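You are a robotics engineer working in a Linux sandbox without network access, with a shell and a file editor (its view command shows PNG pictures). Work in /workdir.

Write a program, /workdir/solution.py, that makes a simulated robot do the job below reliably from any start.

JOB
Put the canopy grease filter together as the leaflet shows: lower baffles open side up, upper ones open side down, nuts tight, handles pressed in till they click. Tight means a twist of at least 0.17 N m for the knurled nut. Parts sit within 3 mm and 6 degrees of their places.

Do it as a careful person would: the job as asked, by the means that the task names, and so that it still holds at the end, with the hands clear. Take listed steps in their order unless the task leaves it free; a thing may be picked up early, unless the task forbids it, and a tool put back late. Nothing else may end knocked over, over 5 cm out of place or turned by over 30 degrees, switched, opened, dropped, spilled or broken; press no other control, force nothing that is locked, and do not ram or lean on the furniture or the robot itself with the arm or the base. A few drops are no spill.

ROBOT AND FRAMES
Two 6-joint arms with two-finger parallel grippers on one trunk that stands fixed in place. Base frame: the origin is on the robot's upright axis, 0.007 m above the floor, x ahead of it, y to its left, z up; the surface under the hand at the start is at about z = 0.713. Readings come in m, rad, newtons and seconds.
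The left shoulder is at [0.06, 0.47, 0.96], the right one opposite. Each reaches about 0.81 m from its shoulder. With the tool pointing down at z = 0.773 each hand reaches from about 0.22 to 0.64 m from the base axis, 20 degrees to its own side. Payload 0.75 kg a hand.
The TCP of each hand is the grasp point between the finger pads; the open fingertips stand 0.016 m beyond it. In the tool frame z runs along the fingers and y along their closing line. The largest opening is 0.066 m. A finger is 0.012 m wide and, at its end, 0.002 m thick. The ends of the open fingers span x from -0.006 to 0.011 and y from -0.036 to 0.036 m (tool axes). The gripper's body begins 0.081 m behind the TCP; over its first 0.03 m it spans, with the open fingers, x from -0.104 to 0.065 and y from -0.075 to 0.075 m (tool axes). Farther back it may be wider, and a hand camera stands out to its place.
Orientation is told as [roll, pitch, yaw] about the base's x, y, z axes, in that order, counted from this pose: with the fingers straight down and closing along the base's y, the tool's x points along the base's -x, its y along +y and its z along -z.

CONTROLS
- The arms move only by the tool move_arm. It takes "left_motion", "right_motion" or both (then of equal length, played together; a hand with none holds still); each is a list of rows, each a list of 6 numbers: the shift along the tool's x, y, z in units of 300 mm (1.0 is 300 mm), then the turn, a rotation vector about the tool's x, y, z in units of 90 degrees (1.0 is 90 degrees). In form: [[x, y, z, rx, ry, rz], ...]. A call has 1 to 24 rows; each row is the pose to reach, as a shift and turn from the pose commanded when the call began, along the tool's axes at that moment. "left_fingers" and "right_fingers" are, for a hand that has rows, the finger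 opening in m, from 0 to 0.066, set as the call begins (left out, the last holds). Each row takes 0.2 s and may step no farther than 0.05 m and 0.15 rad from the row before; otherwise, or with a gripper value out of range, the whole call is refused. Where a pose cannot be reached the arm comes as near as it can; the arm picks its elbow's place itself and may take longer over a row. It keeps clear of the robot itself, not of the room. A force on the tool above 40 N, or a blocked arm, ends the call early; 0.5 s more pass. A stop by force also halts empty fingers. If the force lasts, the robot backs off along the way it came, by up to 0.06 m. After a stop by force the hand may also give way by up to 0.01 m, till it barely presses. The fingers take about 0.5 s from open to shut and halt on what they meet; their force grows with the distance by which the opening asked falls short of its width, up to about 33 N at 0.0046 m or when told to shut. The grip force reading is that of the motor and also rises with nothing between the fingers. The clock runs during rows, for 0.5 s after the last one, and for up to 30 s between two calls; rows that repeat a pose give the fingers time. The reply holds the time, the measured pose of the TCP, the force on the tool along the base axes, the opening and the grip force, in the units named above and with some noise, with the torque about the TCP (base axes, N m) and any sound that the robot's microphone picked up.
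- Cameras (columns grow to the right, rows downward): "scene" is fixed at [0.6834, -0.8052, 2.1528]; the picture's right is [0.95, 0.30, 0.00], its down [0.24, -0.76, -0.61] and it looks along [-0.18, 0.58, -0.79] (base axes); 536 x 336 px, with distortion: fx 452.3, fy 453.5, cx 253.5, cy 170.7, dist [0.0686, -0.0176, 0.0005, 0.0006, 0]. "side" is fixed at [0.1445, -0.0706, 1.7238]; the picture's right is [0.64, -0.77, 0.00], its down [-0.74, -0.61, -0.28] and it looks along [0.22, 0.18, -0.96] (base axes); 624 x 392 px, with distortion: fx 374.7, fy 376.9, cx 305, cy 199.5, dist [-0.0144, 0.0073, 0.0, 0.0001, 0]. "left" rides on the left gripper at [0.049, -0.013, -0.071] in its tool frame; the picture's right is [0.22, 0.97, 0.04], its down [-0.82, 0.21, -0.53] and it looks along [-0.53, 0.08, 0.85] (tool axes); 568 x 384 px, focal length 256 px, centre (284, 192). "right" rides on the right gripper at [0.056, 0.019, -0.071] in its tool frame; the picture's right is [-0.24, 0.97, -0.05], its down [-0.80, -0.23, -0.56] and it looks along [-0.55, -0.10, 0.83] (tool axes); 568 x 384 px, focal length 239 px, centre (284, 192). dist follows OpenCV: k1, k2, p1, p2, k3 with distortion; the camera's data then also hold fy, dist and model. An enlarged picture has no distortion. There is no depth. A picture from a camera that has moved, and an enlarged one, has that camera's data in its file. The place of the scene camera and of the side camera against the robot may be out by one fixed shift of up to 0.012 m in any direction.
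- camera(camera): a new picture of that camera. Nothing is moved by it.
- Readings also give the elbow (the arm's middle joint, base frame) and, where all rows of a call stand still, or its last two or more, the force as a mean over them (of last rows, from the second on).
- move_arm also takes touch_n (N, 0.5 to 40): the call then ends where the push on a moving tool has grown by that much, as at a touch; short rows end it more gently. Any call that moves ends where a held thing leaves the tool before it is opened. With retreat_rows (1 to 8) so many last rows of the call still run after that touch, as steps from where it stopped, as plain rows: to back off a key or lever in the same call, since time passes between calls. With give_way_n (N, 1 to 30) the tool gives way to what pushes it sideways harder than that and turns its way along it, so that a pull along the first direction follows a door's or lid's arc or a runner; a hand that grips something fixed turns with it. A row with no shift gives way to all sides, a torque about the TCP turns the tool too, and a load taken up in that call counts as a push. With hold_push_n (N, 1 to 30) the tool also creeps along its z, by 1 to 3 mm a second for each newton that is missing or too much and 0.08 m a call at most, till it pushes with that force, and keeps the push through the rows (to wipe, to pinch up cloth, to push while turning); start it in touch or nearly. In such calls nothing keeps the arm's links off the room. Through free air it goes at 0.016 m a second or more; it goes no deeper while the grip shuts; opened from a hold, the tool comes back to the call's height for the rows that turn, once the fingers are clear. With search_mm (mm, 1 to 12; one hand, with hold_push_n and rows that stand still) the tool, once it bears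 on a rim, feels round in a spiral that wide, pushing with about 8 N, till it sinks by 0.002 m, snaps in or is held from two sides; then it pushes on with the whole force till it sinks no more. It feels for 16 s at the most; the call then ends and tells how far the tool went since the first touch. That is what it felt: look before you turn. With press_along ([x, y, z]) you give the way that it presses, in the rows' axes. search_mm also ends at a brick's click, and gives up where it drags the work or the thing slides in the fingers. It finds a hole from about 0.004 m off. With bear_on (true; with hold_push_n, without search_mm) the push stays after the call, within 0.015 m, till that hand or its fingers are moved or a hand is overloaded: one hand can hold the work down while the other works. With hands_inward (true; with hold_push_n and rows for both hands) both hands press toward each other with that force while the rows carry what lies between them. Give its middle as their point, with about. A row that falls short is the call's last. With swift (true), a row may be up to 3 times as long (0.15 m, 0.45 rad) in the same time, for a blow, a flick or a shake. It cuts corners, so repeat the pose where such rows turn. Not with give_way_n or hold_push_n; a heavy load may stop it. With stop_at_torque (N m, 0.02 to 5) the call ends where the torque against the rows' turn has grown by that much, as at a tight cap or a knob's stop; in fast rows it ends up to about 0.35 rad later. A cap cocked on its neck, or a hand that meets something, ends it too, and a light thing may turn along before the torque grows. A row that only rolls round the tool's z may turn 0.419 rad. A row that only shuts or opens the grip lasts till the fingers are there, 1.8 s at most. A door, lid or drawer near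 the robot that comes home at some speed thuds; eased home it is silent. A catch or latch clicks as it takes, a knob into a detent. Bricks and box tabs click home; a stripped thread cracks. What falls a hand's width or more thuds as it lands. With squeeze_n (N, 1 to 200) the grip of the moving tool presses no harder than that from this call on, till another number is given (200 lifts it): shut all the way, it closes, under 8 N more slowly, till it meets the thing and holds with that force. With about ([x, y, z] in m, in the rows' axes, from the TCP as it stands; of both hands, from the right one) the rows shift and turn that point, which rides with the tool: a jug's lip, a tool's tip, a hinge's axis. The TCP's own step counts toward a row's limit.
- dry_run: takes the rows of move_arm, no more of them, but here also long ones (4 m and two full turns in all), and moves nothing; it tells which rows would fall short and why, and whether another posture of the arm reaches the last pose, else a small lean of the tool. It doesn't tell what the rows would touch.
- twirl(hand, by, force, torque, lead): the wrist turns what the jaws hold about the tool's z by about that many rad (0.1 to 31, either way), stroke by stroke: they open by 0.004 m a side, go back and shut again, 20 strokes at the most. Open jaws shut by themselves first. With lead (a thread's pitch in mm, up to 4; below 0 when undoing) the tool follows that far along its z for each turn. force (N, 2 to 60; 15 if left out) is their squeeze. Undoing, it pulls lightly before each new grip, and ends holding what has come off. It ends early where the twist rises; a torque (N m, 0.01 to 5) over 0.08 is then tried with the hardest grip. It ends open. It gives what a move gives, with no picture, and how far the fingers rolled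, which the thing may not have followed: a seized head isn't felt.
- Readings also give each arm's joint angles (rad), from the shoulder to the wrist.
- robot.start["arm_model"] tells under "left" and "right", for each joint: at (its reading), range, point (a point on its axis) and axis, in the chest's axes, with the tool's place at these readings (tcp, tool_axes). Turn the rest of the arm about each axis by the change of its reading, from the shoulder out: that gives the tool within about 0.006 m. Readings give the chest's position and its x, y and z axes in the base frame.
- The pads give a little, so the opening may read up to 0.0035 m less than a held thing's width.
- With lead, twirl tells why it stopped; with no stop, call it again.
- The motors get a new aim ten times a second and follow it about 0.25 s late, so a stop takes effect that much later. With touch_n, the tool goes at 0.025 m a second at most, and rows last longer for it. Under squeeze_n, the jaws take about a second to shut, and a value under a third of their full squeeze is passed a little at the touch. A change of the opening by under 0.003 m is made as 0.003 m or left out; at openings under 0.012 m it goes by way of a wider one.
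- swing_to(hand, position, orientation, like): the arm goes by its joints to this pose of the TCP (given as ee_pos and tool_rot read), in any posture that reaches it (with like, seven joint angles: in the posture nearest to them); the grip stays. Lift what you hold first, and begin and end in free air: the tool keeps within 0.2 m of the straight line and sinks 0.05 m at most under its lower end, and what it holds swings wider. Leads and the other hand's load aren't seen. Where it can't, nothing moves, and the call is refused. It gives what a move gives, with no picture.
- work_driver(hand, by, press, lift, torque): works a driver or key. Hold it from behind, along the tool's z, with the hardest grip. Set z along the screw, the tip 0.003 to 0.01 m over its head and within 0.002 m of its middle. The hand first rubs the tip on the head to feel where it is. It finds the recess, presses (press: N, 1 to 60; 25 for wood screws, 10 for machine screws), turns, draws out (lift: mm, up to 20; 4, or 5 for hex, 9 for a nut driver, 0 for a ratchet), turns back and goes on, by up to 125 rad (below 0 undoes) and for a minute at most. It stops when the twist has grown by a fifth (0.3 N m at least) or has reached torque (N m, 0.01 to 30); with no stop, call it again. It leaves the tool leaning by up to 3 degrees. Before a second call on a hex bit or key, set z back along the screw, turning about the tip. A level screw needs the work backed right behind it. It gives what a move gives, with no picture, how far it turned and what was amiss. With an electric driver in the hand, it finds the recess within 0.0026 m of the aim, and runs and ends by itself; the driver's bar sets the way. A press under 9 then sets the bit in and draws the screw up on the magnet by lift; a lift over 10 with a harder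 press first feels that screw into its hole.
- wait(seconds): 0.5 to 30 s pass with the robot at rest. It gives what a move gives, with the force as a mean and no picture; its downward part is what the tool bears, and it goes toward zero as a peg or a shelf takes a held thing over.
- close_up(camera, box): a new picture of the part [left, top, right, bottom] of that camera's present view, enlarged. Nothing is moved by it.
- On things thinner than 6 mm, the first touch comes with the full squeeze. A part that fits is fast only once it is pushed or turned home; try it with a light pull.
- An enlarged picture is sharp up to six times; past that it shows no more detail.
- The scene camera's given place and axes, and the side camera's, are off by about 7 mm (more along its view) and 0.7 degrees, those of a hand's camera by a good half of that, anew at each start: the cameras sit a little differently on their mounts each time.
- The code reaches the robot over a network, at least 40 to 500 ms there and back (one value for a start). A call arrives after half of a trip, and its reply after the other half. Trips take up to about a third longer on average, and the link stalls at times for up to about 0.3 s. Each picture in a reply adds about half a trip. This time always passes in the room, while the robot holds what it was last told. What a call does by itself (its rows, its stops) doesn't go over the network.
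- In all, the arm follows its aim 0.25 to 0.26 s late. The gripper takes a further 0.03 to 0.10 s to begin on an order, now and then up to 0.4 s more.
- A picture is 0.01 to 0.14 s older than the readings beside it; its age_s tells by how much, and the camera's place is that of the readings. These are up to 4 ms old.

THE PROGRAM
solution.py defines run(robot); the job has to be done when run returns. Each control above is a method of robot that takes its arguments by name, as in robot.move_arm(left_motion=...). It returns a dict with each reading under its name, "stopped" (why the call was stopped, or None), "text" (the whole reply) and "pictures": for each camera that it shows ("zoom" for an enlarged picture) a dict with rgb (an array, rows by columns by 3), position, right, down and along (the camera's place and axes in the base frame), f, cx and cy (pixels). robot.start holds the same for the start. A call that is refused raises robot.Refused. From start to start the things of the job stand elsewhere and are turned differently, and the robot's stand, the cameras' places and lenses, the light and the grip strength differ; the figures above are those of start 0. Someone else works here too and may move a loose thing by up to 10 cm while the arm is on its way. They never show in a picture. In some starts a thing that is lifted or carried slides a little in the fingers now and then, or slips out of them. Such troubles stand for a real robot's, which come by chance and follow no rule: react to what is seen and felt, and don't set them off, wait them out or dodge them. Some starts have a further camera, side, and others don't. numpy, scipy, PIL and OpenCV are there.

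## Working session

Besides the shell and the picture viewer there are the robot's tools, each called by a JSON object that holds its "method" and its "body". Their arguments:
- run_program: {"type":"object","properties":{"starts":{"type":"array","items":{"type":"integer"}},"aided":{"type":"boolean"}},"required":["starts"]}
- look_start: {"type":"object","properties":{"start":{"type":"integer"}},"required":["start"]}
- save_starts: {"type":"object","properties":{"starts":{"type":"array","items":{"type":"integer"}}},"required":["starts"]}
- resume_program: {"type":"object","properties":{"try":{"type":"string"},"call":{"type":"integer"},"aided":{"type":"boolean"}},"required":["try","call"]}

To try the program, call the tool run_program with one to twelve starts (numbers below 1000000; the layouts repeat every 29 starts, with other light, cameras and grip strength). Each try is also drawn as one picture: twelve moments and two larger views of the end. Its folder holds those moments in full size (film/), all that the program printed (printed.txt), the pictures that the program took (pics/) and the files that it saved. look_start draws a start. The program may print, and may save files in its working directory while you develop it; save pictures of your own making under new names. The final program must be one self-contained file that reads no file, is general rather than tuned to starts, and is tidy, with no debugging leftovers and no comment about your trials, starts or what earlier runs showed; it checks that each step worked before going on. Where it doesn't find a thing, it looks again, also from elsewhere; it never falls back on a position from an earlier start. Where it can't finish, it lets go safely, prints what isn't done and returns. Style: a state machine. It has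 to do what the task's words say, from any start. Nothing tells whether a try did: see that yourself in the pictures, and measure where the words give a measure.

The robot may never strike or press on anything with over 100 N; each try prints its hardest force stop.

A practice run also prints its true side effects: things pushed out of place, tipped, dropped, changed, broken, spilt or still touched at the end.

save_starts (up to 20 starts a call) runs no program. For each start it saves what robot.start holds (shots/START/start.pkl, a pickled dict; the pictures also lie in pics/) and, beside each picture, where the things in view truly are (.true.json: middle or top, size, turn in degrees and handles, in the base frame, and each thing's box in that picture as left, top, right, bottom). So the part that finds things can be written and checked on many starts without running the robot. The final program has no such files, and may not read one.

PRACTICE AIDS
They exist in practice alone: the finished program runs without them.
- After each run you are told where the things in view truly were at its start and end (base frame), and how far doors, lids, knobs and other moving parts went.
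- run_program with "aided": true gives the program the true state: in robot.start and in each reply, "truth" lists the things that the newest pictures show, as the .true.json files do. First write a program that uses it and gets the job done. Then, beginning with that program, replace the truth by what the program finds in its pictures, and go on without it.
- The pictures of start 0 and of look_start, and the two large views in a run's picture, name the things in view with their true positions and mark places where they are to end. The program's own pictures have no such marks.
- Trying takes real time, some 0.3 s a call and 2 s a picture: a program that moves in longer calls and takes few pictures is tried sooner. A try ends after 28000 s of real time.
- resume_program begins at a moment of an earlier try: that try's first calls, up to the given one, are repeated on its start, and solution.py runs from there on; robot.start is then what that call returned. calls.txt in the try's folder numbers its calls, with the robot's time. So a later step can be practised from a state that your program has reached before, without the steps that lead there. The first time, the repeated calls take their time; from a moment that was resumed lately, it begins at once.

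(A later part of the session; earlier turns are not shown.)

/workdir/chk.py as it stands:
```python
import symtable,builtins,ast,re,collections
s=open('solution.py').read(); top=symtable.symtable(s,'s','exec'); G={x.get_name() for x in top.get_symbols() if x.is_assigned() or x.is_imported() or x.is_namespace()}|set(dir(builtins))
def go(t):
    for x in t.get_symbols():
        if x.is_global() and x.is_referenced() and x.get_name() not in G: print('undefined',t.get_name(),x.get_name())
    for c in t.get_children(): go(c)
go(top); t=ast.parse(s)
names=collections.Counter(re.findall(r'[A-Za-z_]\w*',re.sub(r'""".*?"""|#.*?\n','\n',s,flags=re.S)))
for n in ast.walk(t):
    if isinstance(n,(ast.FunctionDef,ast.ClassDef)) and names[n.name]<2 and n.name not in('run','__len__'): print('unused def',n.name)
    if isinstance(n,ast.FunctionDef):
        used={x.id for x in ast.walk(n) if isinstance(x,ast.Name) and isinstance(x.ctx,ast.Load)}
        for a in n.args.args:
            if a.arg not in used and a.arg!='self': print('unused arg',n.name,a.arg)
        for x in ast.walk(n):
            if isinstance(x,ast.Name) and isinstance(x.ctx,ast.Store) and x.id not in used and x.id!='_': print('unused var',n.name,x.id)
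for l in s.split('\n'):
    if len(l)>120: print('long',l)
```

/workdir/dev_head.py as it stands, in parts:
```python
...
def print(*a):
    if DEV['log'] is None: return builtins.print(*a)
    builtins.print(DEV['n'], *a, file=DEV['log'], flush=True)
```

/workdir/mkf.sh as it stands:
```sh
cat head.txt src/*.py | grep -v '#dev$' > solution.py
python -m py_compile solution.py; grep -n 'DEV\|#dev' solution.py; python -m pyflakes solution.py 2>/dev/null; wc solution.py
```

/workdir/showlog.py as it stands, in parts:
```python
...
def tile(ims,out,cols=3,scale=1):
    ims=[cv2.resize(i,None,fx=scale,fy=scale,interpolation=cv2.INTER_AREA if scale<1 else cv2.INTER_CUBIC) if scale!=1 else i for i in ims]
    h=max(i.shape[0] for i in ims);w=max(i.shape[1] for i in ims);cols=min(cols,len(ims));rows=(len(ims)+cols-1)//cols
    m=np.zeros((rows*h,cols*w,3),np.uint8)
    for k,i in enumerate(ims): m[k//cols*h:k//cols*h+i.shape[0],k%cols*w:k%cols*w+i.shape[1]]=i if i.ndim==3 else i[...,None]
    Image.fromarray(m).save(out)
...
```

{"method": "run_program", "body": {"starts": [203,204,205,206,207,208,209,210,211,212]}}

```text
start 203: the program ran to its end; ended at 1402 s after 915 calls; force stops 0; side effects: none; picture: runs/068_start203/film.png
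truly, at the start (base frame, m): 
truly, at the end (base frame, m): filter frame middle [0.383, 0.174, 0.739], turned -82.0 degrees; baffle middle [0.396, 0.078, 0.724], turned -82.0 degrees; baffle middle [0.39, 0.127, 0.724], turned -82.0 degrees; baffle middle [0.377, 0.221, 0.724], turned -82.0 degrees; baffle middle [0.383, 0.173, 0.724], turned -82.0 degrees; baffle middle [0.37, 0.269, 0.724], turned -82.0 degrees; baffle middle [0.386, 0.15, 0.743], turned 98.0 degrees; baffle middle [0.374, 0.246, 0.743], turned -82.0 degrees; baffle middle [0.392, 0.103, 0.743], turned 98.0 degrees; baffle middle [0.38, 0.198, 0.743], turned 98.0 degrees; spacer comb middle [0.299, 0.163, 0.74], turned 98.0 degrees; clamp bar middle [0.467, 0.186, 0.754], turned -82.0 degrees; spacer comb middle [0.468, 0.186, 0.74], turned -82.0 degrees; clamp bar middle [0.299, 0.162, 0.754], turned -82.0 degrees; filter handle middle [0.299, 0.162, 0.768], turned 98.0 degrees; filter handle middle [0.467, 0.186, 0.768], turned 98.0 degrees

FITTED 19
calls 915 real 1796 cpu 71

start 204: the program ran to its end; ended at 2145 s after 1016 calls; force stops 0; side effects: none; picture: runs/068_start204/film.png
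truly, at the start (base frame, m): 
truly, at the end (base frame, m): filter frame middle [0.385, 0.196, 0.739], turned -96.0 degrees; baffle middle [0.39, 0.243, 0.724], turned -95.0 degrees; baffle middle [0.38, 0.148, 0.724], turned -96.0 degrees; baffle middle [0.395, 0.291, 0.724], turned -95.0 degrees; baffle middle [0.385, 0.195, 0.724], turned -95.0 degrees; baffle middle [0.375, 0.101, 0.724], turned 84.0 degrees; baffle middle [0.377, 0.125, 0.743], turned 84.0 degrees; baffle middle [0.386, 0.22, 0.743], turned 85.0 degrees; baffle middle [0.383, 0.172, 0.743], turned 85.0 degrees; baffle middle [0.392, 0.268, 0.743], turned 85.0 degrees; spacer comb middle [0.301, 0.204, 0.741], turned -95.0 degrees; clamp bar middle [0.469, 0.188, 0.754], turned -96.0 degrees; spacer comb middle [0.469, 0.188, 0.741], turned -96.0 degrees; clamp bar middle [0.3, 0.204, 0.754], turned -96.0 degrees; filter handle middle [0.3, 0.204, 0.769], turned 85.0 degrees; filter handle middle [0.469, 0.188, 0.769], turned 85.0 degrees
156 baffle is not where it was; 347 baffle is not where it was
FITTED 19
calls 1016 real 2492 cpu 126

start 205: the program ran to its end; ended at 2000 s after 1087 calls; force stops 0; side effects: none; picture: runs/068_start205/film.png
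truly, at the start (base frame, m): 
truly, at the end (base frame, m): filter frame middle [0.409, 0.211, 0.736], turned -90.0 degrees; baffle middle [0.409, 0.162, 0.721], turned -90.0 degrees; baffle middle [0.408, 0.259, 0.721], turned -90.0 degrees; baffle middle [0.41, 0.306, 0.721], turned 90.0 degrees; baffle middle [0.409, 0.114, 0.721], turned 90.0 degrees; baffle middle [0.41, 0.21, 0.721], turned -90.0 degrees; baffle middle [0.409, 0.234, 0.74], turned 90.0 degrees; baffle middle [0.41, 0.282, 0.74], turned 90.0 degrees; baffle middle [0.409, 0.139, 0.74], turned 90.0 degrees; baffle middle [0.409, 0.186, 0.74], turned 90.0 degrees; spacer comb middle [0.493, 0.21, 0.738], turned -90.0 degrees; clamp bar middle [0.493, 0.211, 0.751], turned -90.0 degrees; spacer comb middle [0.324, 0.211, 0.738], turned -90.0 degrees; clamp bar middle [0.324, 0.212, 0.751], turned -90.0 degrees; filter handle middle [0.324, 0.212, 0.766], turned 89.0 degrees; filter handle middle [0.493, 0.211, 0.766], turned 90.0 degrees

FITTED 19
calls 1087 real 2281 cpu 79

start 206: the program ran to its end; ended at 1650 s after 1044 calls; force stops 0; side effects: none; picture: runs/068_start206/film.png
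truly, at the start (base frame, m): 
truly, at the end (base frame, m): filter frame middle [0.365, 0.194, 0.74], turned -90.0 degrees; baffle middle [0.366, 0.145, 0.725], turned -90.0 degrees; baffle middle [0.366, 0.098, 0.725], turned -89.0 degrees; baffle middle [0.364, 0.242, 0.725], turned 90.0 degrees; baffle middle [0.366, 0.194, 0.725], turned -90.0 degrees; baffle middle [0.365, 0.29, 0.725], turned -90.0 degrees; baffle middle [0.365, 0.265, 0.744], turned 90.0 degrees; baffle middle [0.365, 0.217, 0.744], turned 90.0 degrees; baffle middle [0.366, 0.121, 0.744], turned 91.0 degrees; baffle middle [0.366, 0.169, 0.744], turned 90.0 degrees; spacer comb middle [0.45, 0.194, 0.741], turned 90.0 degrees; clamp bar middle [0.281, 0.194, 0.755], turned -90.0 degrees; spacer comb middle [0.28, 0.193, 0.741], turned -90.0 degrees; clamp bar middle [0.45, 0.195, 0.755], turned -90.0 degrees; filter handle middle [0.45, 0.195, 0.769], turned 90.0 degrees; filter handle middle [0.281, 0.194, 0.769], turned 91.0 degrees
545 nut sits askew in the fingers; 915 handle is not where it was
FITTED 19
calls 1044 real 1992 cpu 83

start 207: the program ran to its end; ended at 1783 s after 1045 calls; force stops 0; side effects: none; picture: runs/068_start207/film.png
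truly, at the start (base frame, m): 
truly, at the end (base frame, m): filter frame middle [0.368, 0.171, 0.754], turned -98.0 degrees; baffle middle [0.362, 0.123, 0.739], turned -98.0 degrees; baffle middle [0.368, 0.171, 0.739], turned -98.0 degrees; baffle middle [0.375, 0.218, 0.739], turned -98.0 degrees; baffle middle [0.382, 0.266, 0.739], turned 82.0 degrees; baffle middle [0.355, 0.076, 0.739], turned 82.0 degrees; baffle middle [0.372, 0.194, 0.758], turned 82.0 degrees; baffle middle [0.358, 0.099, 0.758], turned 82.0 degrees; baffle middle [0.379, 0.241, 0.758], turned 82.0 degrees; baffle middle [0.366, 0.146, 0.758], turned 82.0 degrees; spacer comb middle [0.453, 0.159, 0.755], turned -98.0 degrees; clamp bar middle [0.452, 0.16, 0.769], turned -98.0 degrees; spacer comb middle [0.284, 0.182, 0.755], turned -98.0 degrees; clamp bar middle [0.285, 0.182, 0.769], turned -98.0 degrees; filter handle middle [0.285, 0.182, 0.783], turned 82.0 degrees; filter handle middle [0.452, 0.16, 0.783], turned -98.0 degrees
106 baffle is not where it was
FITTED 19
calls 1045 real 2027 cpu 96

start 208: the program ran to its end; ended at 1693 s after 1081 calls; force stops 0; side effects: none; picture: runs/068_start208/film.png
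truly, at the start (base frame, m): 
truly, at the end (base frame, m): filter frame middle [0.426, 0.242, 0.755], turned -90.0 degrees; baffle middle [0.427, 0.242, 0.74], turned -90.0 degrees; baffle middle [0.427, 0.193, 0.74], turned -90.0 degrees; baffle middle [0.426, 0.337, 0.74], turned -90.0 degrees; baffle middle [0.426, 0.29, 0.74], turned -90.0 degrees; baffle middle [0.427, 0.145, 0.74], turned -90.0 degrees; baffle middle [0.426, 0.312, 0.759], turned 90.0 degrees; baffle middle [0.426, 0.216, 0.759], turned 90.0 degrees; baffle middle [0.427, 0.169, 0.759], turned 91.0 degrees; baffle middle [0.425, 0.265, 0.759], turned 90.0 degrees; spacer comb middle [0.341, 0.241, 0.757], turned 90.0 degrees; clamp bar middle [0.51, 0.242, 0.77], turned -90.0 degrees; spacer comb middle [0.511, 0.241, 0.757], turned -90.0 degrees; clamp bar middle [0.341, 0.242, 0.77], turned -90.0 degrees; filter handle middle [0.341, 0.242, 0.785], turned 90.0 degrees; filter handle middle [0.51, 0.242, 0.785], turned 90.0 degrees
906 nut sits askew in the fingers
FITTED 19
calls 1081 real 2076 cpu 82

start 209: the program ran to its end; ended at 2363 s after 1301 calls; force stops 0; side effects: none; picture: runs/068_start209/film.png
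truly, at the start (base frame, m): 
truly, at the end (base frame, m): filter frame middle [0.411, 0.092, 0.739], turned -103.0 degrees; baffle middle [0.4, 0.046, 0.724], turned -103.0 degrees; baffle middle [0.433, 0.186, 0.724], turned 77.0 degrees; baffle middle [0.389, -0.001, 0.724], turned 77.0 degrees; baffle middle [0.422, 0.139, 0.724], turned -103.0 degrees; baffle middle [0.41, 0.093, 0.724], turned -103.0 degrees; baffle middle [0.416, 0.116, 0.743], turned 77.0 degrees; baffle middle [0.427, 0.161, 0.743], turned 77.0 degrees; baffle middle [0.394, 0.022, 0.743], turned 77.0 degrees; baffle middle [0.404, 0.069, 0.743], turned 77.0 degrees; spacer comb middle [0.494, 0.072, 0.741], turned -103.0 degrees; clamp bar middle [0.327, 0.111, 0.754], turned -103.0 degrees; spacer comb middle [0.327, 0.111, 0.741], turned -103.0 degrees; clamp bar middle [0.493, 0.073, 0.754], turned 77.0 degrees; filter handle middle [0.493, 0.073, 0.769], turned 77.0 degrees; filter handle middle [0.327, 0.111, 0.769], turned 77.0 degrees
112 DROP baffle; 162 baffle is not where it was; 297 baffle is not where it was; 320 baffle is not where it was; 385 DROP baffle; 601 baffle does not go in; 627 DROP baffle
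FITTED 19
calls 1301 real 2452 cpu 234

start 210: the program ran to its end; ended at 1889 s after 1025 calls; force stops 0; side effects: none; picture: runs/068_start210/film.png
truly, at the start (base frame, m): 
truly, at the end (base frame, m): filter frame middle [0.38, 0.174, 0.753], turned -93.0 degrees; baffle middle [0.378, 0.126, 0.738], turned -93.0 degrees; baffle middle [0.383, 0.222, 0.738], turned 87.0 degrees; baffle middle [0.38, 0.173, 0.738], turned -93.0 degrees; baffle middle [0.375, 0.078, 0.738], turned 87.0 degrees; baffle middle [0.385, 0.27, 0.738], turned -93.0 degrees; baffle middle [0.384, 0.245, 0.757], turned 87.0 degrees; baffle middle [0.379, 0.149, 0.757], turned 87.0 degrees; baffle middle [0.377, 0.101, 0.757], turned 87.0 degrees; baffle middle [0.381, 0.197, 0.757], turned 87.0 degrees; spacer comb middle [0.295, 0.178, 0.755], turned -93.0 degrees; clamp bar middle [0.465, 0.17, 0.768], turned -93.0 degrees; spacer comb middle [0.465, 0.169, 0.755], turned -93.0 degrees; clamp bar middle [0.295, 0.178, 0.768], turned -92.0 degrees; filter handle middle [0.295, 0.178, 0.783], turned -92.0 degrees; filter handle middle [0.465, 0.17, 0.783], turned 88.0 degrees
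477 strip does not lie in its seat; 985 handle can't be taken that way
FITTED 19
calls 1025 real 2053 cpu 100

start 211: the program ran to its end; ended at 1717 s after 1006 calls; force stops 0; side effects: none; picture: runs/068_start211/film.png
truly, at the start (base frame, m): 
truly, at the end (base frame, m): filter frame middle [0.401, 0.212, 0.75], turned -93.0 degrees; baffle middle [0.4, 0.164, 0.735], turned -93.0 degrees; baffle middle [0.404, 0.26, 0.735], turned 87.0 degrees; baffle middle [0.406, 0.308, 0.735], turned 87.0 degrees; baffle middle [0.398, 0.116, 0.735], turned -93.0 degrees; baffle middle [0.402, 0.212, 0.735], turned -93.0 degrees; baffle middle [0.403, 0.236, 0.754], turned 88.0 degrees; baffle middle [0.399, 0.14, 0.754], turned 88.0 degrees; baffle middle [0.405, 0.284, 0.754], turned 88.0 degrees; baffle middle [0.401, 0.189, 0.754], turned 88.0 degrees; spacer comb middle [0.486, 0.209, 0.752], turned -93.0 degrees; clamp bar middle [0.487, 0.209, 0.765], turned -93.0 degrees; spacer comb middle [0.317, 0.216, 0.752], turned 87.0 degrees; clamp bar middle [0.316, 0.216, 0.765], turned -93.0 degrees; filter handle middle [0.487, 0.209, 0.78], turned -92.0 degrees; filter handle middle [0.316, 0.216, 0.78], turned 87.0 degrees
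453 baffle does not lie in its seat
FITTED 19
calls 1006 real 1940 cpu 90

start 212: the program ran to its end; ended at 1911 s after 1112 calls; force stops 0; side effects: none; picture: runs/068_start212/film.png
truly, at the start (base frame, m): 
truly, at the end (base frame, m): filter frame middle [0.414, 0.221, 0.753], turned -106.0 degrees; baffle middle [0.428, 0.267, 0.738], turned 74.0 degrees; baffle middle [0.389, 0.128, 0.738], turned -106.0 degrees; baffle middle [0.402, 0.174, 0.738], turned -106.0 degrees; baffle middle [0.415, 0.221, 0.738], turned -106.0 degrees; baffle middle [0.442, 0.313, 0.738], turned -106.0 degrees; baffle middle [0.408, 0.196, 0.757], turned 74.0 degrees; baffle middle [0.422, 0.243, 0.757], turned 74.0 degrees; baffle middle [0.435, 0.288, 0.757], turned 74.0 degrees; baffle middle [0.395, 0.151, 0.757], turned 74.0 degrees; spacer comb middle [0.496, 0.197, 0.754], turned -106.0 degrees; clamp bar middle [0.496, 0.197, 0.768], turned -106.0 degrees; spacer comb middle [0.333, 0.243, 0.754], turned -106.0 degrees; clamp bar middle [0.333, 0.244, 0.768], turned -106.0 degrees; filter handle middle [0.333, 0.244, 0.782], turned 74.0 degrees; filter handle middle [0.496, 0.197, 0.782], turned 74.0 degrees
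481 baffle is not where it was; 547 DROP strip; 850 DROP nut; 1043 handle can't be taken that way
FITTED 19
calls 1112 real 2067 cpu 134
```

```bash
cd /workdir && sh mkf.sh && python chk.py; cp solution.py old/final_069.py
```

```text
  2855  17697 147182 solution.py
```

{"method": "run_program", "body": {"starts": [213,214,215,216,217,218,219,220,221,222]}}

```text
start 213: the program ran to its end; ended at 1557 s after 990 calls; force stops 0; side effects: none; picture: runs/069_start213/film.png
truly, at the start (base frame, m): 
truly, at the end (base frame, m): filter frame middle [0.414, 0.219, 0.747], turned -98.0 degrees; baffle middle [0.407, 0.171, 0.732], turned -98.0 degrees; baffle middle [0.42, 0.266, 0.732], turned -98.0 degrees; baffle middle [0.428, 0.313, 0.732], turned 82.0 degrees; baffle middle [0.401, 0.123, 0.732], turned -98.0 degrees; baffle middle [0.414, 0.218, 0.732], turned -98.0 degrees; baffle middle [0.425, 0.29, 0.751], turned 82.0 degrees; baffle middle [0.417, 0.243, 0.751], turned 82.0 degrees; baffle middle [0.411, 0.195, 0.751], turned 82.0 degrees; baffle middle [0.403, 0.148, 0.751], turned 82.0 degrees; spacer comb middle [0.497, 0.206, 0.749], turned -98.0 degrees; clamp bar middle [0.498, 0.207, 0.762], turned -98.0 degrees; spacer comb middle [0.329, 0.231, 0.749], turned -98.0 degrees; clamp bar middle [0.33, 0.231, 0.762], turned -98.0 degrees; filter handle middle [0.33, 0.231, 0.777], turned 82.0 degrees; filter handle middle [0.498, 0.207, 0.777], turned 81.0 degrees
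Setback: the baffle has slipped out of the fingers
Setback: the handle can't be taken that way
The filter is put together.

start 214: the program ran to its end; ended at 3142 s after 1496 calls; force stops 1, the hardest at 49 N; side effects: none; picture: runs/069_start214/film.png
truly, at the start (base frame, m): 
truly, at the end (base frame, m): filter frame middle [0.341, 0.155, 0.736], turned -91.0 degrees; baffle middle [0.341, 0.107, 0.721], turned -91.0 degrees; baffle middle [0.341, 0.155, 0.721], turned -91.0 degrees; baffle middle [0.339, 0.059, 0.721], turned 89.0 degrees; baffle middle [0.343, 0.251, 0.721], turned -91.0 degrees; baffle middle [0.343, 0.203, 0.721], turned 89.0 degrees; baffle middle [0.343, 0.226, 0.74], turned 89.0 degrees; baffle middle [0.34, 0.13, 0.74], turned 89.0 degrees; baffle middle [0.342, 0.177, 0.74], turned 89.0 degrees; baffle middle [0.339, 0.082, 0.74], turned 89.0 degrees; spacer comb middle [0.426, 0.152, 0.738], turned -91.0 degrees; clamp bar middle [0.256, 0.157, 0.751], turned -91.0 degrees; spacer comb middle [0.256, 0.156, 0.738], turned -91.0 degrees; clamp bar middle [0.426, 0.152, 0.751], turned -91.0 degrees; filter handle middle [0.256, 0.157, 0.766], turned 89.0 degrees; filter handle middle [0.426, 0.152, 0.766], turned 89.0 degrees
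Setback: there is no room to put the block down
Setback: the baffle is not where it was
Setback: the baffle is not where it was
Setback: the baffle is not where it was
Setback: the baffle does not lie in its seat
Setback: the frame is not where it was
Setback: the left arm stopped in row 2 (left hand): the arm was blocked; the commanded pose is now the measured one
Setback: the left arm stopped in row 7 (left hand): the force on the tool passed its limit at 49 N (the readings are from after the stop); the commanded pose is now the measured one
Setback: the nut is not between the fingers
Setback: the handle is not where it was
The filter is put together.

start 215: the program ran to its end; ended at 1959 s after 1134 calls; force stops 0; side effects: none; picture: runs/069_start215/film.png
truly, at the start (base frame, m): 
truly, at the end (base frame, m): filter frame middle [0.428, 0.223, 0.738], turned -93.0 degrees; baffle middle [0.426, 0.174, 0.723], turned -93.0 degrees; baffle middle [0.428, 0.223, 0.723], turned -93.0 degrees; baffle middle [0.433, 0.319, 0.723], turned 87.0 degrees; baffle middle [0.423, 0.127, 0.723], turned -93.0 degrees; baffle middle [0.429, 0.272, 0.723], turned -93.0 degrees; baffle middle [0.428, 0.246, 0.742], turned 87.0 degrees; baffle middle [0.427, 0.198, 0.742], turned 87.0 degrees; baffle middle [0.424, 0.151, 0.742], turned 87.0 degrees; baffle middle [0.432, 0.295, 0.742], turned 87.0 degrees; spacer comb middle [0.513, 0.218, 0.739], turned -93.0 degrees; clamp bar middle [0.513, 0.218, 0.753], turned -93.0 degrees; spacer comb middle [0.342, 0.228, 0.739], turned -93.0 degrees; clamp bar middle [0.343, 0.227, 0.753], turned -93.0 degrees; filter handle middle [0.343, 0.227, 0.767], turned 87.0 degrees; filter handle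 middle [0.513, 0.218, 0.767], turned 87.0 degrees
Setback: the comb has slipped out of the fingers
Setback: the nut sits askew in the fingers
Setback: the nut has slipped out of the fingers
Setback: the nut has slipped out of the fingers
The filter is put together.

start 216: the program ran to its end; ended at 1794 s after 1007 calls; force stops 0; side effects: none; picture: runs/069_start216/film.png
truly, at the start (base frame, m): 
truly, at the end (base frame, m): filter frame middle [0.354, 0.219, 0.75], turned -91.0 degrees; baffle middle [0.353, 0.123, 0.735], turned -91.0 degrees; baffle middle [0.354, 0.171, 0.735], turned -91.0 degrees; baffle middle [0.355, 0.267, 0.735], turned 89.0 degrees; baffle middle [0.356, 0.315, 0.735], turned -91.0 degrees; baffle middle [0.354, 0.219, 0.735], turned -91.0 degrees; baffle middle [0.354, 0.243, 0.754], turned 90.0 degrees; baffle middle [0.354, 0.195, 0.754], turned 89.0 degrees; baffle middle [0.353, 0.147, 0.754], turned 90.0 degrees; baffle middle [0.355, 0.291, 0.754], turned 90.0 degrees; spacer comb middle [0.438, 0.219, 0.751], turned 89.0 degrees; clamp bar middle [0.269, 0.221, 0.765], turned -91.0 degrees; spacer comb middle [0.268, 0.22, 0.751], turned -91.0 degrees; clamp bar middle [0.439, 0.218, 0.765], turned -91.0 degrees; filter handle middle [0.269, 0.221, 0.779], turned 89.0 degrees; filter handle middle [0.439, 0.218, 0.779], turned 89.0 degrees
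Setback: the baffle has slipped out of the fingers
Setback: the baffle has slipped out of the fingers
The filter is put together.

start 217: the program ran to its end; ended at 3149 s after 1687 calls; force stops 0; side effects: none; picture: runs/069_start217/film.png
truly, at the start (base frame, m): 
truly, at the end (base frame, m): filter frame middle [0.426, 0.181, 0.743], turned -90.0 degrees; baffle middle [0.427, 0.133, 0.728], turned -90.0 degrees; baffle middle [0.427, 0.229, 0.728], turned 90.0 degrees; baffle middle [0.426, 0.277, 0.728], turned -90.0 degrees; baffle middle [0.427, 0.085, 0.728], turned -90.0 degrees; baffle middle [0.427, 0.18, 0.728], turned 90.0 degrees; baffle middle [0.426, 0.205, 0.747], turned 91.0 degrees; baffle middle [0.427, 0.252, 0.747], turned 90.0 degrees; baffle middle [0.428, 0.108, 0.747], turned 90.0 degrees; baffle middle [0.427, 0.157, 0.747], turned 90.0 degrees; spacer comb middle [0.342, 0.18, 0.744], turned -90.0 degrees; clamp bar middle [0.511, 0.181, 0.758], turned -90.0 degrees; spacer comb middle [0.512, 0.181, 0.744], turned -90.0 degrees; clamp bar middle [0.341, 0.18, 0.758], turned -90.0 degrees; filter handle middle [0.563, 0.181, 0.739], turned 90.0 degrees; filter handle middle [0.599, 0.181, 0.739], turned 90.0 degrees
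Setback: the frame is not where it was
Setback: the nut is not between the fingers
Setback: the nut is not between the fingers
Setback: the nut is not between the fingers
Setback: the nut is not between the fingers
Setback: the nut is not between the fingers
Setback: the nut is not between the fingers
Setback: the nut is not between the fingers
Setback: the nut is not between the fingers
Setback: the nut is not between the fingers
Setback: the nut is not between the fingers
Setback: the nut is not between the fingers
Setback: the fingers don't get round the nut
Not done: 1 of the nuts, 2 of the handles

start 218: the program ran to its end; ended at 1945 s after 1085 calls; force stops 0; side effects: none; picture: runs/069_start218/film.png
truly, at the start (base frame, m): 
truly, at the end (base frame, m): filter frame middle [0.387, 0.179, 0.746], turned -93.0 degrees; baffle middle [0.385, 0.131, 0.731], turned -93.0 degrees; baffle middle [0.386, 0.18, 0.731], turned -93.0 degrees; baffle middle [0.391, 0.276, 0.731], turned 87.0 degrees; baffle middle [0.389, 0.227, 0.731], turned -92.0 degrees; baffle middle [0.383, 0.083, 0.731], turned 88.0 degrees; baffle middle [0.387, 0.203, 0.75], turned 88.0 degrees; baffle middle [0.386, 0.155, 0.75], turned 88.0 degrees; baffle middle [0.384, 0.107, 0.75], turned 88.0 degrees; baffle middle [0.39, 0.251, 0.75], turned 88.0 degrees; spacer comb middle [0.302, 0.182, 0.748], turned -93.0 degrees; clamp bar middle [0.471, 0.176, 0.761], turned -93.0 degrees; spacer comb middle [0.472, 0.176, 0.748], turned 88.0 degrees; clamp bar middle [0.302, 0.183, 0.761], turned -93.0 degrees; filter handle middle [0.302, 0.183, 0.776], turned -92.0 degrees; filter handle middle [0.471, 0.176, 0.776], turned 88.0 degrees
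Setback: the baffle does not go in
Setback: the baffle does not lie in its seat
The filter is put together.

start 219: the program ran to its end; ended at 1636 s after 993 calls; force stops 0; side effects: none; picture: runs/069_start219/film.png
truly, at the start (base frame, m): 
truly, at the end (base frame, m): filter frame middle [0.379, 0.2, 0.737], turned -96.0 degrees; baffle middle [0.374, 0.152, 0.722], turned -96.0 degrees; baffle middle [0.385, 0.247, 0.722], turned -97.0 degrees; baffle middle [0.369, 0.104, 0.722], turned -96.0 degrees; baffle middle [0.38, 0.2, 0.722], turned -96.0 degrees; baffle middle [0.391, 0.295, 0.722], turned -96.0 degrees; baffle middle [0.387, 0.271, 0.741], turned 84.0 degrees; baffle middle [0.372, 0.128, 0.741], turned 84.0 degrees; baffle middle [0.377, 0.176, 0.741], turned 84.0 degrees; baffle middle [0.382, 0.223, 0.741], turned 84.0 degrees; spacer comb middle [0.294, 0.209, 0.739], turned -96.0 degrees; clamp bar middle [0.295, 0.209, 0.752], turned -96.0 degrees; spacer comb middle [0.464, 0.19, 0.739], turned 83.0 degrees; clamp bar middle [0.463, 0.19, 0.752], turned -97.0 degrees; filter handle middle [0.463, 0.19, 0.767], turned 84.0 degrees; filter handle middle [0.295, 0.209, 0.767], turned -97.0 degrees
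Setback: the handle is not where it was
The filter is put together.

start 220: the program ran to its end; ended at 2140 s after 1212 calls; force stops 0; side effects: none; picture: runs/069_start220/film.png
truly, at the start (base frame, m): 
truly, at the end (base frame, m): filter frame middle [0.357, 0.207, 0.753], turned -84.0 degrees; baffle middle [0.368, 0.111, 0.738], turned -84.0 degrees; baffle middle [0.358, 0.207, 0.738], turned -84.0 degrees; baffle middle [0.348, 0.302, 0.738], turned 96.0 degrees; baffle middle [0.362, 0.16, 0.738], turned -84.0 degrees; baffle middle [0.353, 0.256, 0.738], turned -84.0 degrees; baffle middle [0.354, 0.231, 0.757], turned 96.0 degrees; baffle middle [0.365, 0.135, 0.757], turned 96.0 degrees; baffle middle [0.36, 0.183, 0.757], turned 96.0 degrees; baffle middle [0.351, 0.279, 0.757], turned 96.0 degrees; spacer comb middle [0.272, 0.199, 0.755], turned -84.0 degrees; clamp bar middle [0.273, 0.199, 0.768], turned -84.0 degrees; spacer comb middle [0.442, 0.216, 0.755], turned 96.0 degrees; clamp bar middle [0.443, 0.215, 0.768], turned -84.0 degrees; filter handle middle [0.273, 0.199, 0.783], turned 96.0 degrees; filter handle middle [0.443, 0.215, 0.783], turned 96.0 degrees
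Setback: the baffle is not where it was
Setback: the baffle has slipped out of the fingers
Setback: the baffle does not lie in its seat
Setback: the baffle does not lie in its seat
Setback: the handle's pins don't find their holes
The filter is put together.

start 221: the program ran to its end; ended at 1818 s after 1055 calls; force stops 0; side effects: none; picture: runs/069_start221/film.png
truly, at the start (base frame, m): 
truly, at the end (base frame, m): filter frame middle [0.366, 0.186, 0.749], turned -90.0 degrees; baffle middle [0.367, 0.186, 0.734], turned -90.0 degrees; baffle middle [0.366, 0.138, 0.734], turned -90.0 degrees; baffle middle [0.366, 0.09, 0.734], turned 90.0 degrees; baffle middle [0.367, 0.234, 0.734], turned -90.0 degrees; baffle middle [0.365, 0.282, 0.734], turned -90.0 degrees; baffle middle [0.366, 0.161, 0.753], turned 90.0 degrees; baffle middle [0.367, 0.113, 0.753], turned 90.0 degrees; baffle middle [0.365, 0.209, 0.753], turned 90.0 degrees; baffle middle [0.367, 0.257, 0.753], turned 90.0 degrees; spacer comb middle [0.282, 0.185, 0.751], turned 90.0 degrees; clamp bar middle [0.451, 0.187, 0.764], turned -90.0 degrees; spacer comb middle [0.451, 0.186, 0.751], turned 90.0 degrees; clamp bar middle [0.282, 0.186, 0.764], turned -90.0 degrees; filter handle middle [0.282, 0.186, 0.779], turned 91.0 degrees; filter handle middle [0.451, 0.187, 0.779], turned 90.0 degrees
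Setback: the handle's pins don't find their holes
The filter is put together.

start 222: the program ran to its end; ended at 1700 s after 968 calls; force stops 0; side effects: none; picture: runs/069_start222/film.png
truly, at the start (base frame, m): 
truly, at the end (base frame, m): filter frame middle [0.377, 0.187, 0.747], turned -88.0 degrees; baffle middle [0.379, 0.139, 0.732], turned -88.0 degrees; baffle middle [0.378, 0.186, 0.732], turned -88.0 degrees; baffle middle [0.375, 0.282, 0.732], turned -88.0 degrees; baffle middle [0.376, 0.235, 0.732], turned -88.0 degrees; baffle middle [0.381, 0.091, 0.732], turned -88.0 degrees; baffle middle [0.375, 0.258, 0.751], turned 92.0 degrees; baffle middle [0.376, 0.21, 0.751], turned 92.0 degrees; baffle middle [0.38, 0.114, 0.751], turned 92.0 degrees; baffle middle [0.378, 0.163, 0.751], turned 92.0 degrees; spacer comb middle [0.292, 0.183, 0.749], turned -88.0 degrees; clamp bar middle [0.293, 0.184, 0.762], turned -88.0 degrees; spacer comb middle [0.462, 0.19, 0.749], turned 92.0 degrees; clamp bar middle [0.463, 0.189, 0.762], turned -88.0 degrees; filter handle middle [0.293, 0.184, 0.777], turned -88.0 degrees; filter handle middle [0.463, 0.189, 0.777], turned -88.0 degrees
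Setback: the nut sits askew in the fingers
The filter is put together.
```

View /workdir/runs/069_start217/film.png

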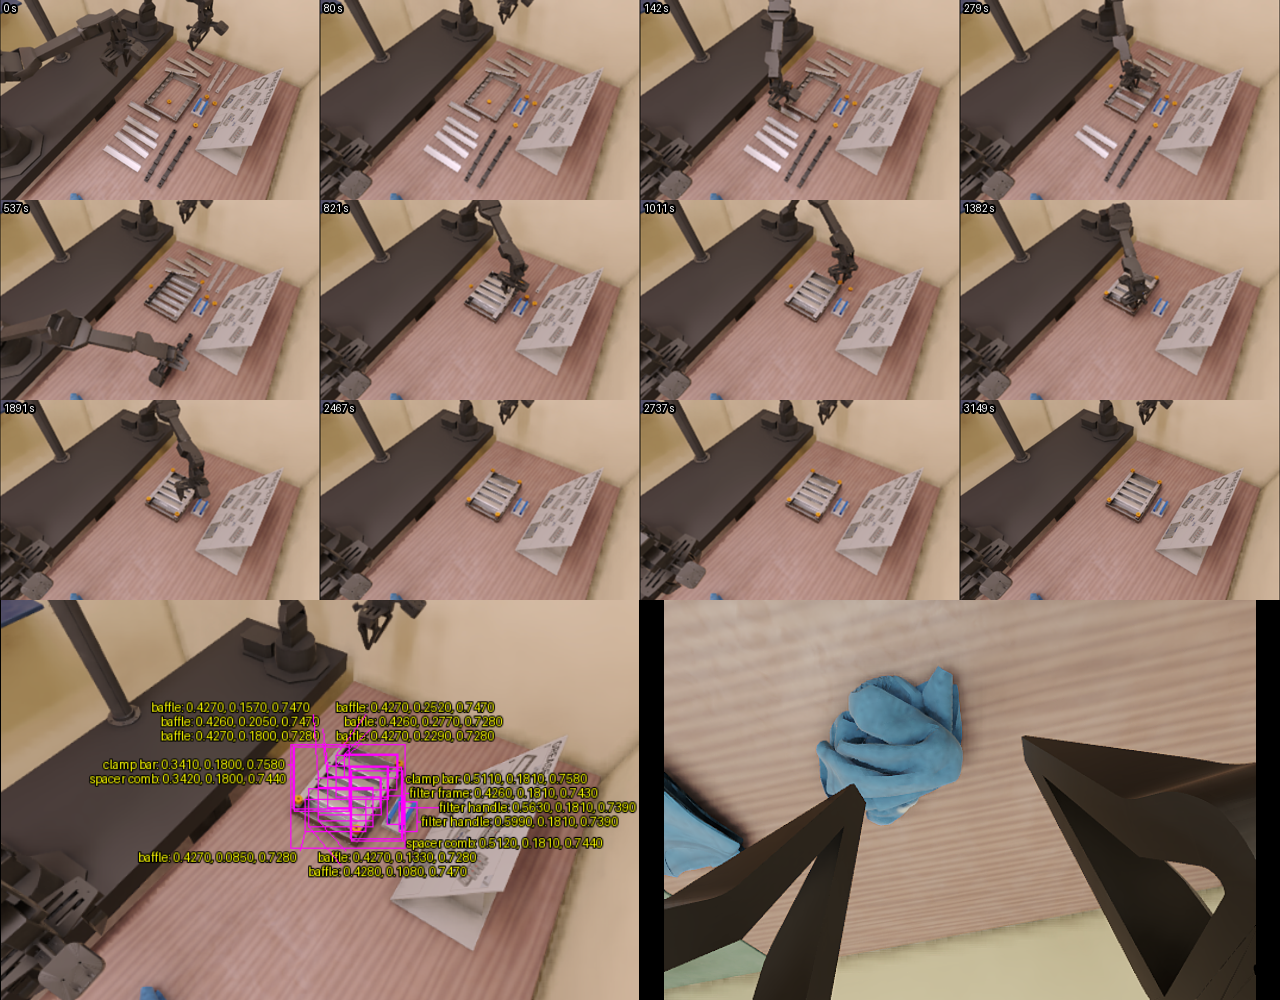

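```bash
cd /workdir; ls runs/069_start217/pics | wc -l; cat runs/069_start217/printed.txt | head -5; sed -n '900,905p' runs/069_start217/calls.txt | cut -c1-200; ls runs/069_start217/pics | tail -4; cat showlog.py | head -20
```

```text
862
Setback: the frame is not where it was
Setback: the nut is not between the fingers
Setback: the nut is not between the fingers
Setback: the nut is not between the fingers
Setback: the nut is not between the fingers
900 1455.5 s move_arm
901 1456.6 s move_arm
902 1457.4 s move_arm
903 1460.8 s move_arm
904 1461.8 s move_arm
905 1465.0 s move_arm
995_zoom.json
995_zoom.png
998_zoom.json
998_zoom.png
import sys,pickle,numpy as np,cv2
from PIL import Image
def tile(ims,out,cols=3,scale=1):
    ims=[cv2.resize(i,None,fx=scale,fy=scale,interpolation=cv2.INTER_AREA if scale<1 else cv2.INTER_CUBIC) if scale!=1 else i for i in ims]
    h=max(i.shape[0] for i in ims);w=max(i.shape[1] for i in ims);cols=min(cols,len(ims));rows=(len(ims)+cols-1)//cols
    m=np.zeros((rows*h,cols*w,3),np.uint8)
    for k,i in enumerate(ims): m[k//cols*h:k//cols*h+i.shape[0],k%cols*w:k%cols*w+i.shape[1]]=i if i.ndim==3 else i[...,None]
    Image.fromarray(m).save(out)
if __name__=='__main__':
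    L=pickle.load(open(sys.argv[1],'rb'));ims=[]
    for k in eval(sys.argv[2]):
        i=L[k]['pic']['rgb'].copy();cv2.putText(i,'%d %s'%(k,L[k]['tag']),(3,15),0,0.5,(255,0,0),1);ims.append(i)
    tile(ims,'tmp/a.png',int(sys.argv[3]),float(sys.argv[4]))
```

```bash
cd /workdir && cat > pv.py <<'E'
# pv.py cols scale 069/217:a-b[:stride]
import sys,glob,cv2
from showlog import tile
ims=[]
for a in sys.argv[3:]:
    r,ns,*k=a.split(':');lo,hi=map(int,ns.split('-'))
    fs=sorted((int(f.split('/')[-1].split('_')[0]),f) for f in glob.glob('runs/%s/pics/*_zoom.png'%r.replace('/','_start')))
    for n,f in [x for x in fs if lo<=x[0]<=hi][::int(k[0]) if k else 1]:
        im=cv2.imread(f)[...,::-1].copy();cv2.putText(im,str(n),(3,25),0,0.9,(255,0,255),2);ims.append(im)
tile(ims[:30],'tmp/a.png',int(sys.argv[1]),float(sys.argv[2]))
E
awk '{d=$2-p; p=$2; if (d>14) print $1,$2,d}' runs/069_start217/calls.txt | tr '\n' ';'; python pv.py 6 0.45 069/217:1040-1180:2
```

```text
1085 1831.2 14.4;
```

View /workdir/tmp/a.png

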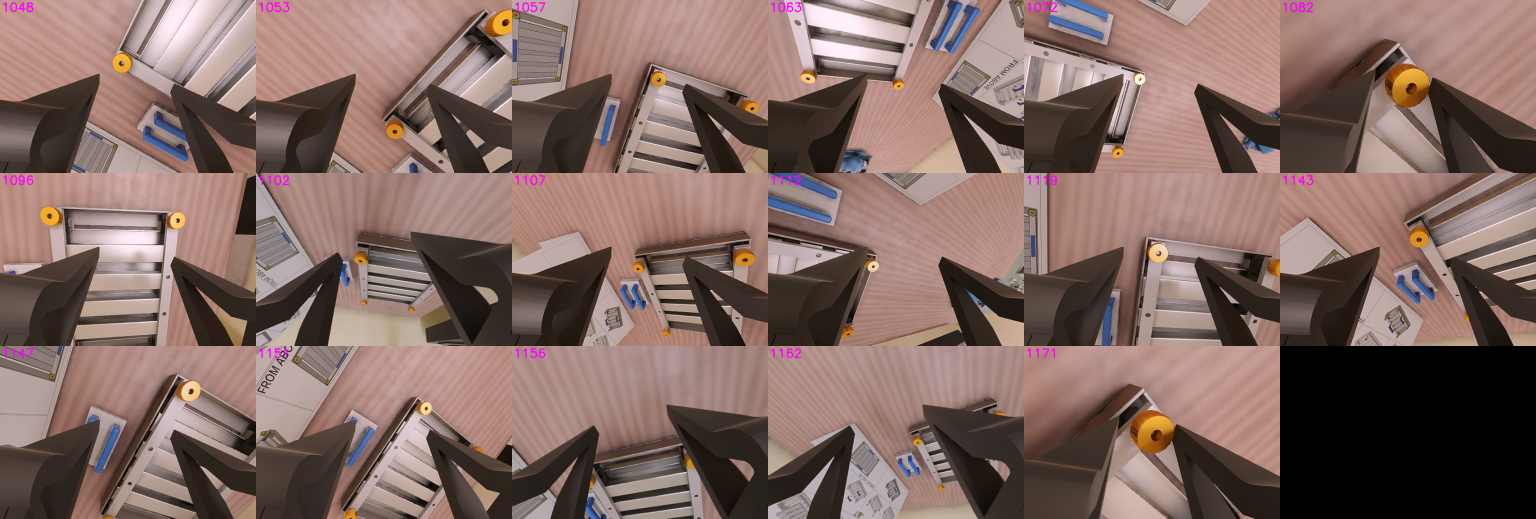

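```bash
cd /workdir && python pv.py 4 0.75 069/217:985-1047 069/217:1072-1090 069/217:1120-1140; ls runs/069_start217/pics | grep json | sed 's/_zoom.json//' | sort -n | awk '$1>980 && $1<1260' | tr '\n' ' '
```

```text
981 984 986 990 993 995 998 1007 1018 1020 1022 1024 1027 1037 1048 1050 1053 1055 1057 1060 1063 1067 1072 1075 1082 1094 1096 1099 1102 1105 1107 1110 1112 1116 1119 1131 1143 1145 1147 1149 1151 1154 1156 1159 1162 1165 1171 1182 1184 1186 1189 1191 1194 1196 1199 1202 1205 1207 1210 1213 1216 1219 1222 1225 1237 1248 1250 1252 1254 1256 1258 
```

View /workdir/tmp/a.png

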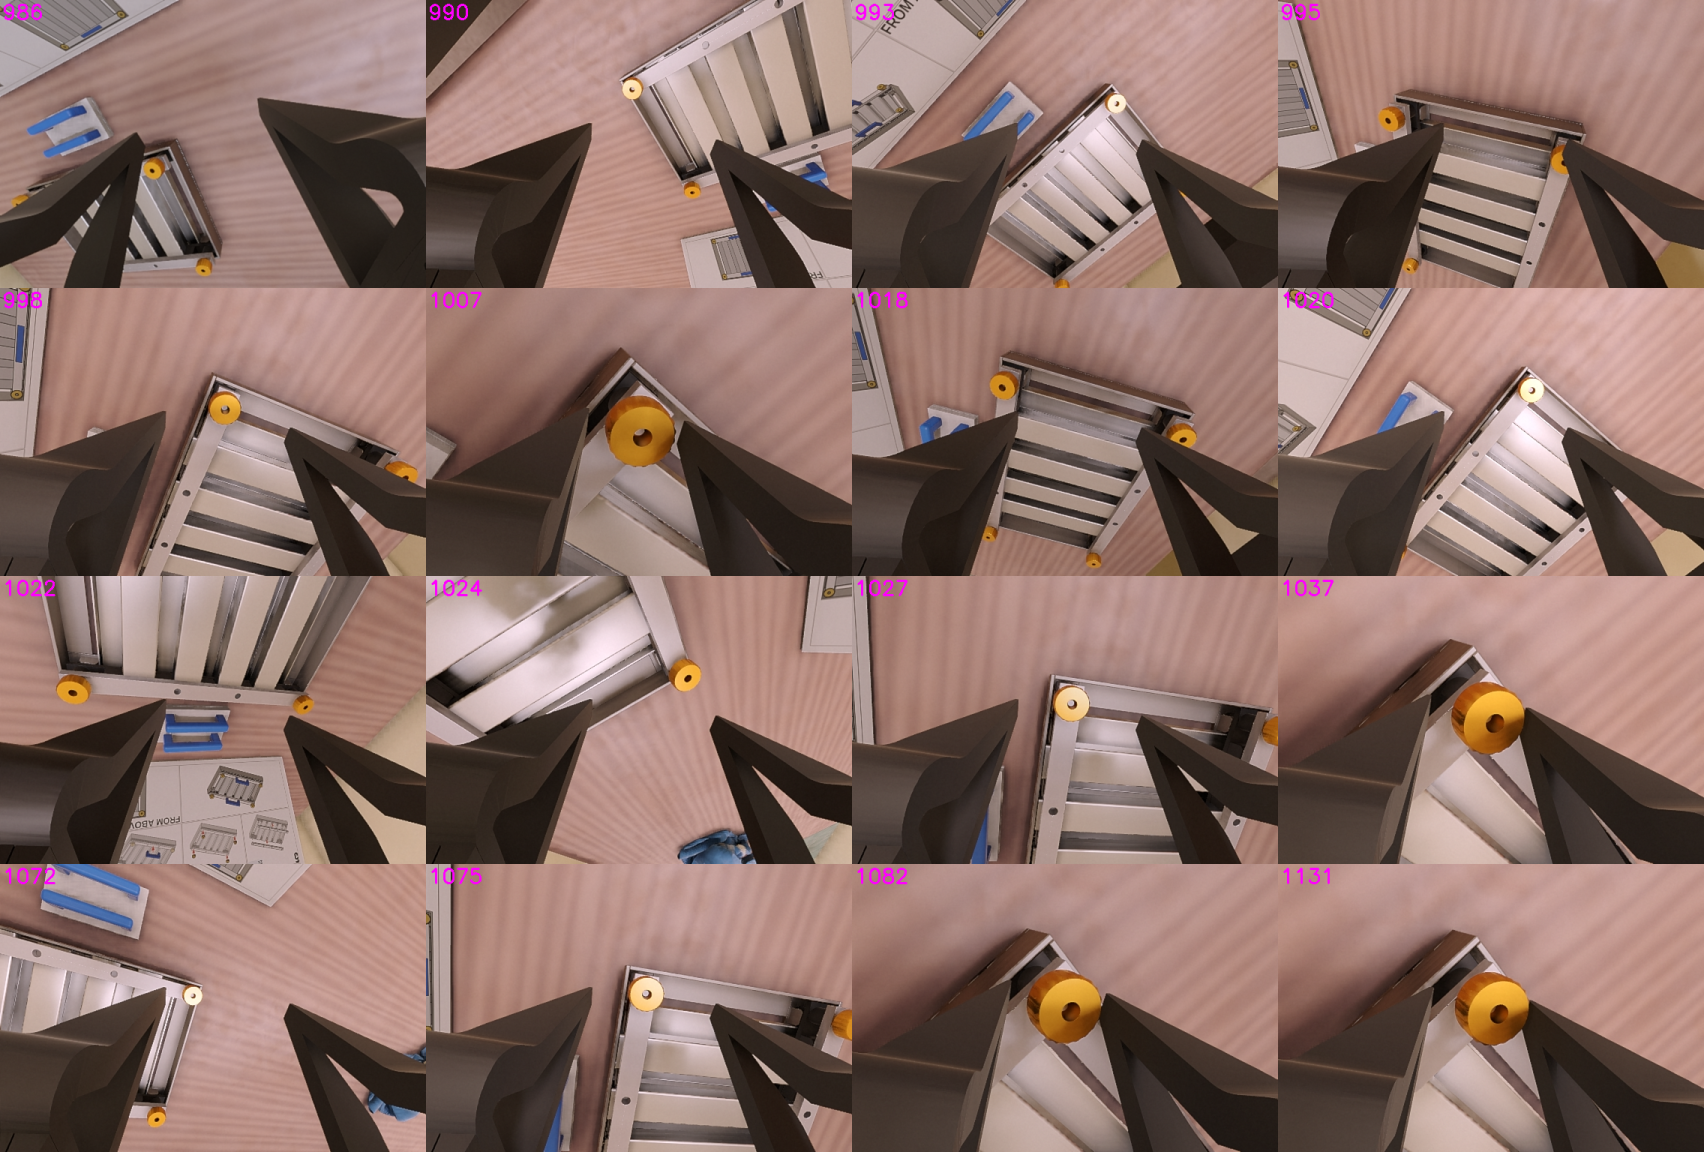

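```bash
cd /workdir && sed -n '930,1050p' runs/069_start217/calls.txt | awk '{printf "%s %s %s; ", $1,$2,substr($4,1,1)}'; echo; python - <<'E'
import json,glob,numpy as np
np.set_printoptions(precision=4,suppress=True)
fs=sorted((int(f.split('/')[-1].split('_')[0]),f) for f in glob.glob('runs/069_start217/pics/*_zoom.json'))
for n,f in fs:
    if 780<n<1250:
        p=json.load(open(f))
        if p['f']>300: print(n,round(p['f']),np.array(p['position']),np.array(p['along']))
E
```

```text
930 1522.0 c; 931 1525.0 m; 932 1525.0 c; 933 1536.5 m; 934 1536.6 c; 935 1537.9 m; 936 1538.9 m; 937 1540.6 m; 938 1541.6 m; 939 1542.8 m; 940 1543.8 m; 941 1544.8 m; 942 1545.6 m; 943 1545.8 c; 944 1547.4 m; 945 1548.4 m; 946 1549.4 m; 947 1550.5 m; 948 1551.7 m; 949 1553.3 m; 950 1554.3 m; 951 1555.3 m; 952 1556.3 m; 953 1558.5 m; 954 1558.7 c; 955 1560.8 m; 956 1560.9 c; 957 1565.6 m; 958 1565.7 c; 959 1570.8 m; 960 1570.9 c; 961 1584.4 m; 962 1586.9 m; 963 1587.0 c; 964 1588.3 m; 965 1589.4 m; 966 1590.4 m; 967 1591.4 m; 968 1592.5 m; 969 1594.1 m; 970 1595.1 m; 971 1596.1 m; 972 1597.1 m; 973 1597.2 c; 974 1599.0 m; 975 1600.1 m; 976 1601.1 m; 977 1602.1 m; 978 1603.8 m; 979 1605.2 m; 980 1606.3 m; 981 1607.3 m; 982 1608.4 m; 983 1613.0 m; 984 1613.1 c; 985 1615.6 m; 986 1615.7 c; 987 1618.0 m; 988 1618.1 c; 989 1620.8 m; 990 1620.9 c; 991 1625.4 m; 992 1625.5 c; 993 1638.3 m; 994 1643.1 m; 995 1643.2 c; 996 1647.9 m; 997 1651.8 m; 998 1651.8 c; 999 1655.5 m; 1000 1661.0 m; 1001 1662.4 m; 1002 1662.5 c; 1003 1668.0 m; 1004 1669.2 m; 1005 1674.6 m; 1006 1675.8 m; 1007 1675.9 c; 1008 1682.3 m; 1009 1685.9 m; 1010 1686.0 c; 1011 1687.3 m; 1012 1689.0 m; 1013 1690.0 m; 1014 1691.0 m; 1015 1692.0 m; 1016 1693.0 m; 1017 1693.1 c; 1018 1695.1 m; 1019 1696.1 m; 1020 1697.2 m; 1021 1698.2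 m; 1022 1700.2 m; 1023 1701.8 m; 1024 1702.8 m; 1025 1703.8 m; 1026 1704.9 m; 1027 1707.5 m; 1028 1707.6 c; 1029 1709.9 m; 1030 1710.0 c; 1031 1715.5 m; 1032 1717.7 m; 1033 1717.8 c; 1034 1722.3 m; 1035 1726.7 m; 1036 1726.8 c; 1037 1738.0 m; 1038 1741.7 m; 1039 1741.8 c; 1040 1744.0 m; 1041 1744.2 c; 1042 1749.7 m; 1043 1750.5 m; 1044 1750.6 c; 1045 1753.9 m; 1046 1754.0 c; 1047 1759.5 m; 1048 1760.3 m; 1049 1765.5 m; 1050 1765.6 c; 
804 547 [0.3941 0.2832 0.8825] [-0.4566  0.3103 -0.8338]
811 410 [0.4024 0.3242 0.86  ] [-0.5419 -0.0506 -0.8389]
815 410 [0.3962 0.2862 0.8595] [-0.4505  0.306  -0.8387]
824 410 [0.3989 0.2831 0.8592] [-0.4641  0.3127 -0.8287]
832 410 [0.3969 0.2872 0.8557] [-0.4681  0.312  -0.8268]
839 410 [0.3961 0.284  0.856 ] [-0.4527  0.3091 -0.8364]
847 410 [0.4019 0.2892 0.8567] [-0.4679  0.2883 -0.8354]
856 410 [0.3993 0.2878 0.8546] [-0.4644  0.3005 -0.8331]
864 410 [0.3976 0.2873 0.8543] [-0.4636  0.3101 -0.83  ]
905 547 [0.5208 0.0428 0.8797] [-0.3706  0.4156 -0.8306]
913 410 [0.5357 0.0785 0.8593] [-0.5422  0.08   -0.8364]
917 410 [0.5208 0.0421 0.8661] [-0.3622  0.3916 -0.8458]
926 410 [0.5154 0.0405 0.8545] [-0.3747  0.4208 -0.8261]
935 410 [0.5234 0.0404 0.8623] [-0.3664  0.4051 -0.8375]
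944 410 [0.519  0.0392 0.858 ] [-0.372   0.412  -0.8318]
953 410 [0.5213 0.0438 0.8597] [-0.3717  0.4066 -0.8346]
961 410 [0.5204 0.039  0.8518] [-0.3727  0.4127 -0.8311]
969 410 [0.521  0.0425 0.8545] [-0.3801  0.4065 -0.8309]
1007 410 [0.5436 0.0388 0.8631] [-0.3416  0.2472 -0.9067]
1037 410 [0.5571 0.0653 0.8559] [-0.4733  0.004  -0.8809]
1082 410 [0.5556 0.0654 0.8548] [-0.4567 -0.0148 -0.8895]
1131 410 [0.5586 0.067  0.8544] [-0.4781 -0.0048 -0.8783]
1171 410 [0.5596 0.0636 0.8546] [-0.4787  0.0065 -0.8779]
1237 410 [0.5577 0.0628 0.8631] [-0.4419  0.0014 -0.8971]
```

```bash
cd /workdir && python pv.py 4 0.75 069/217:856-864 069/217:900-982
```

```text
(no output)
```

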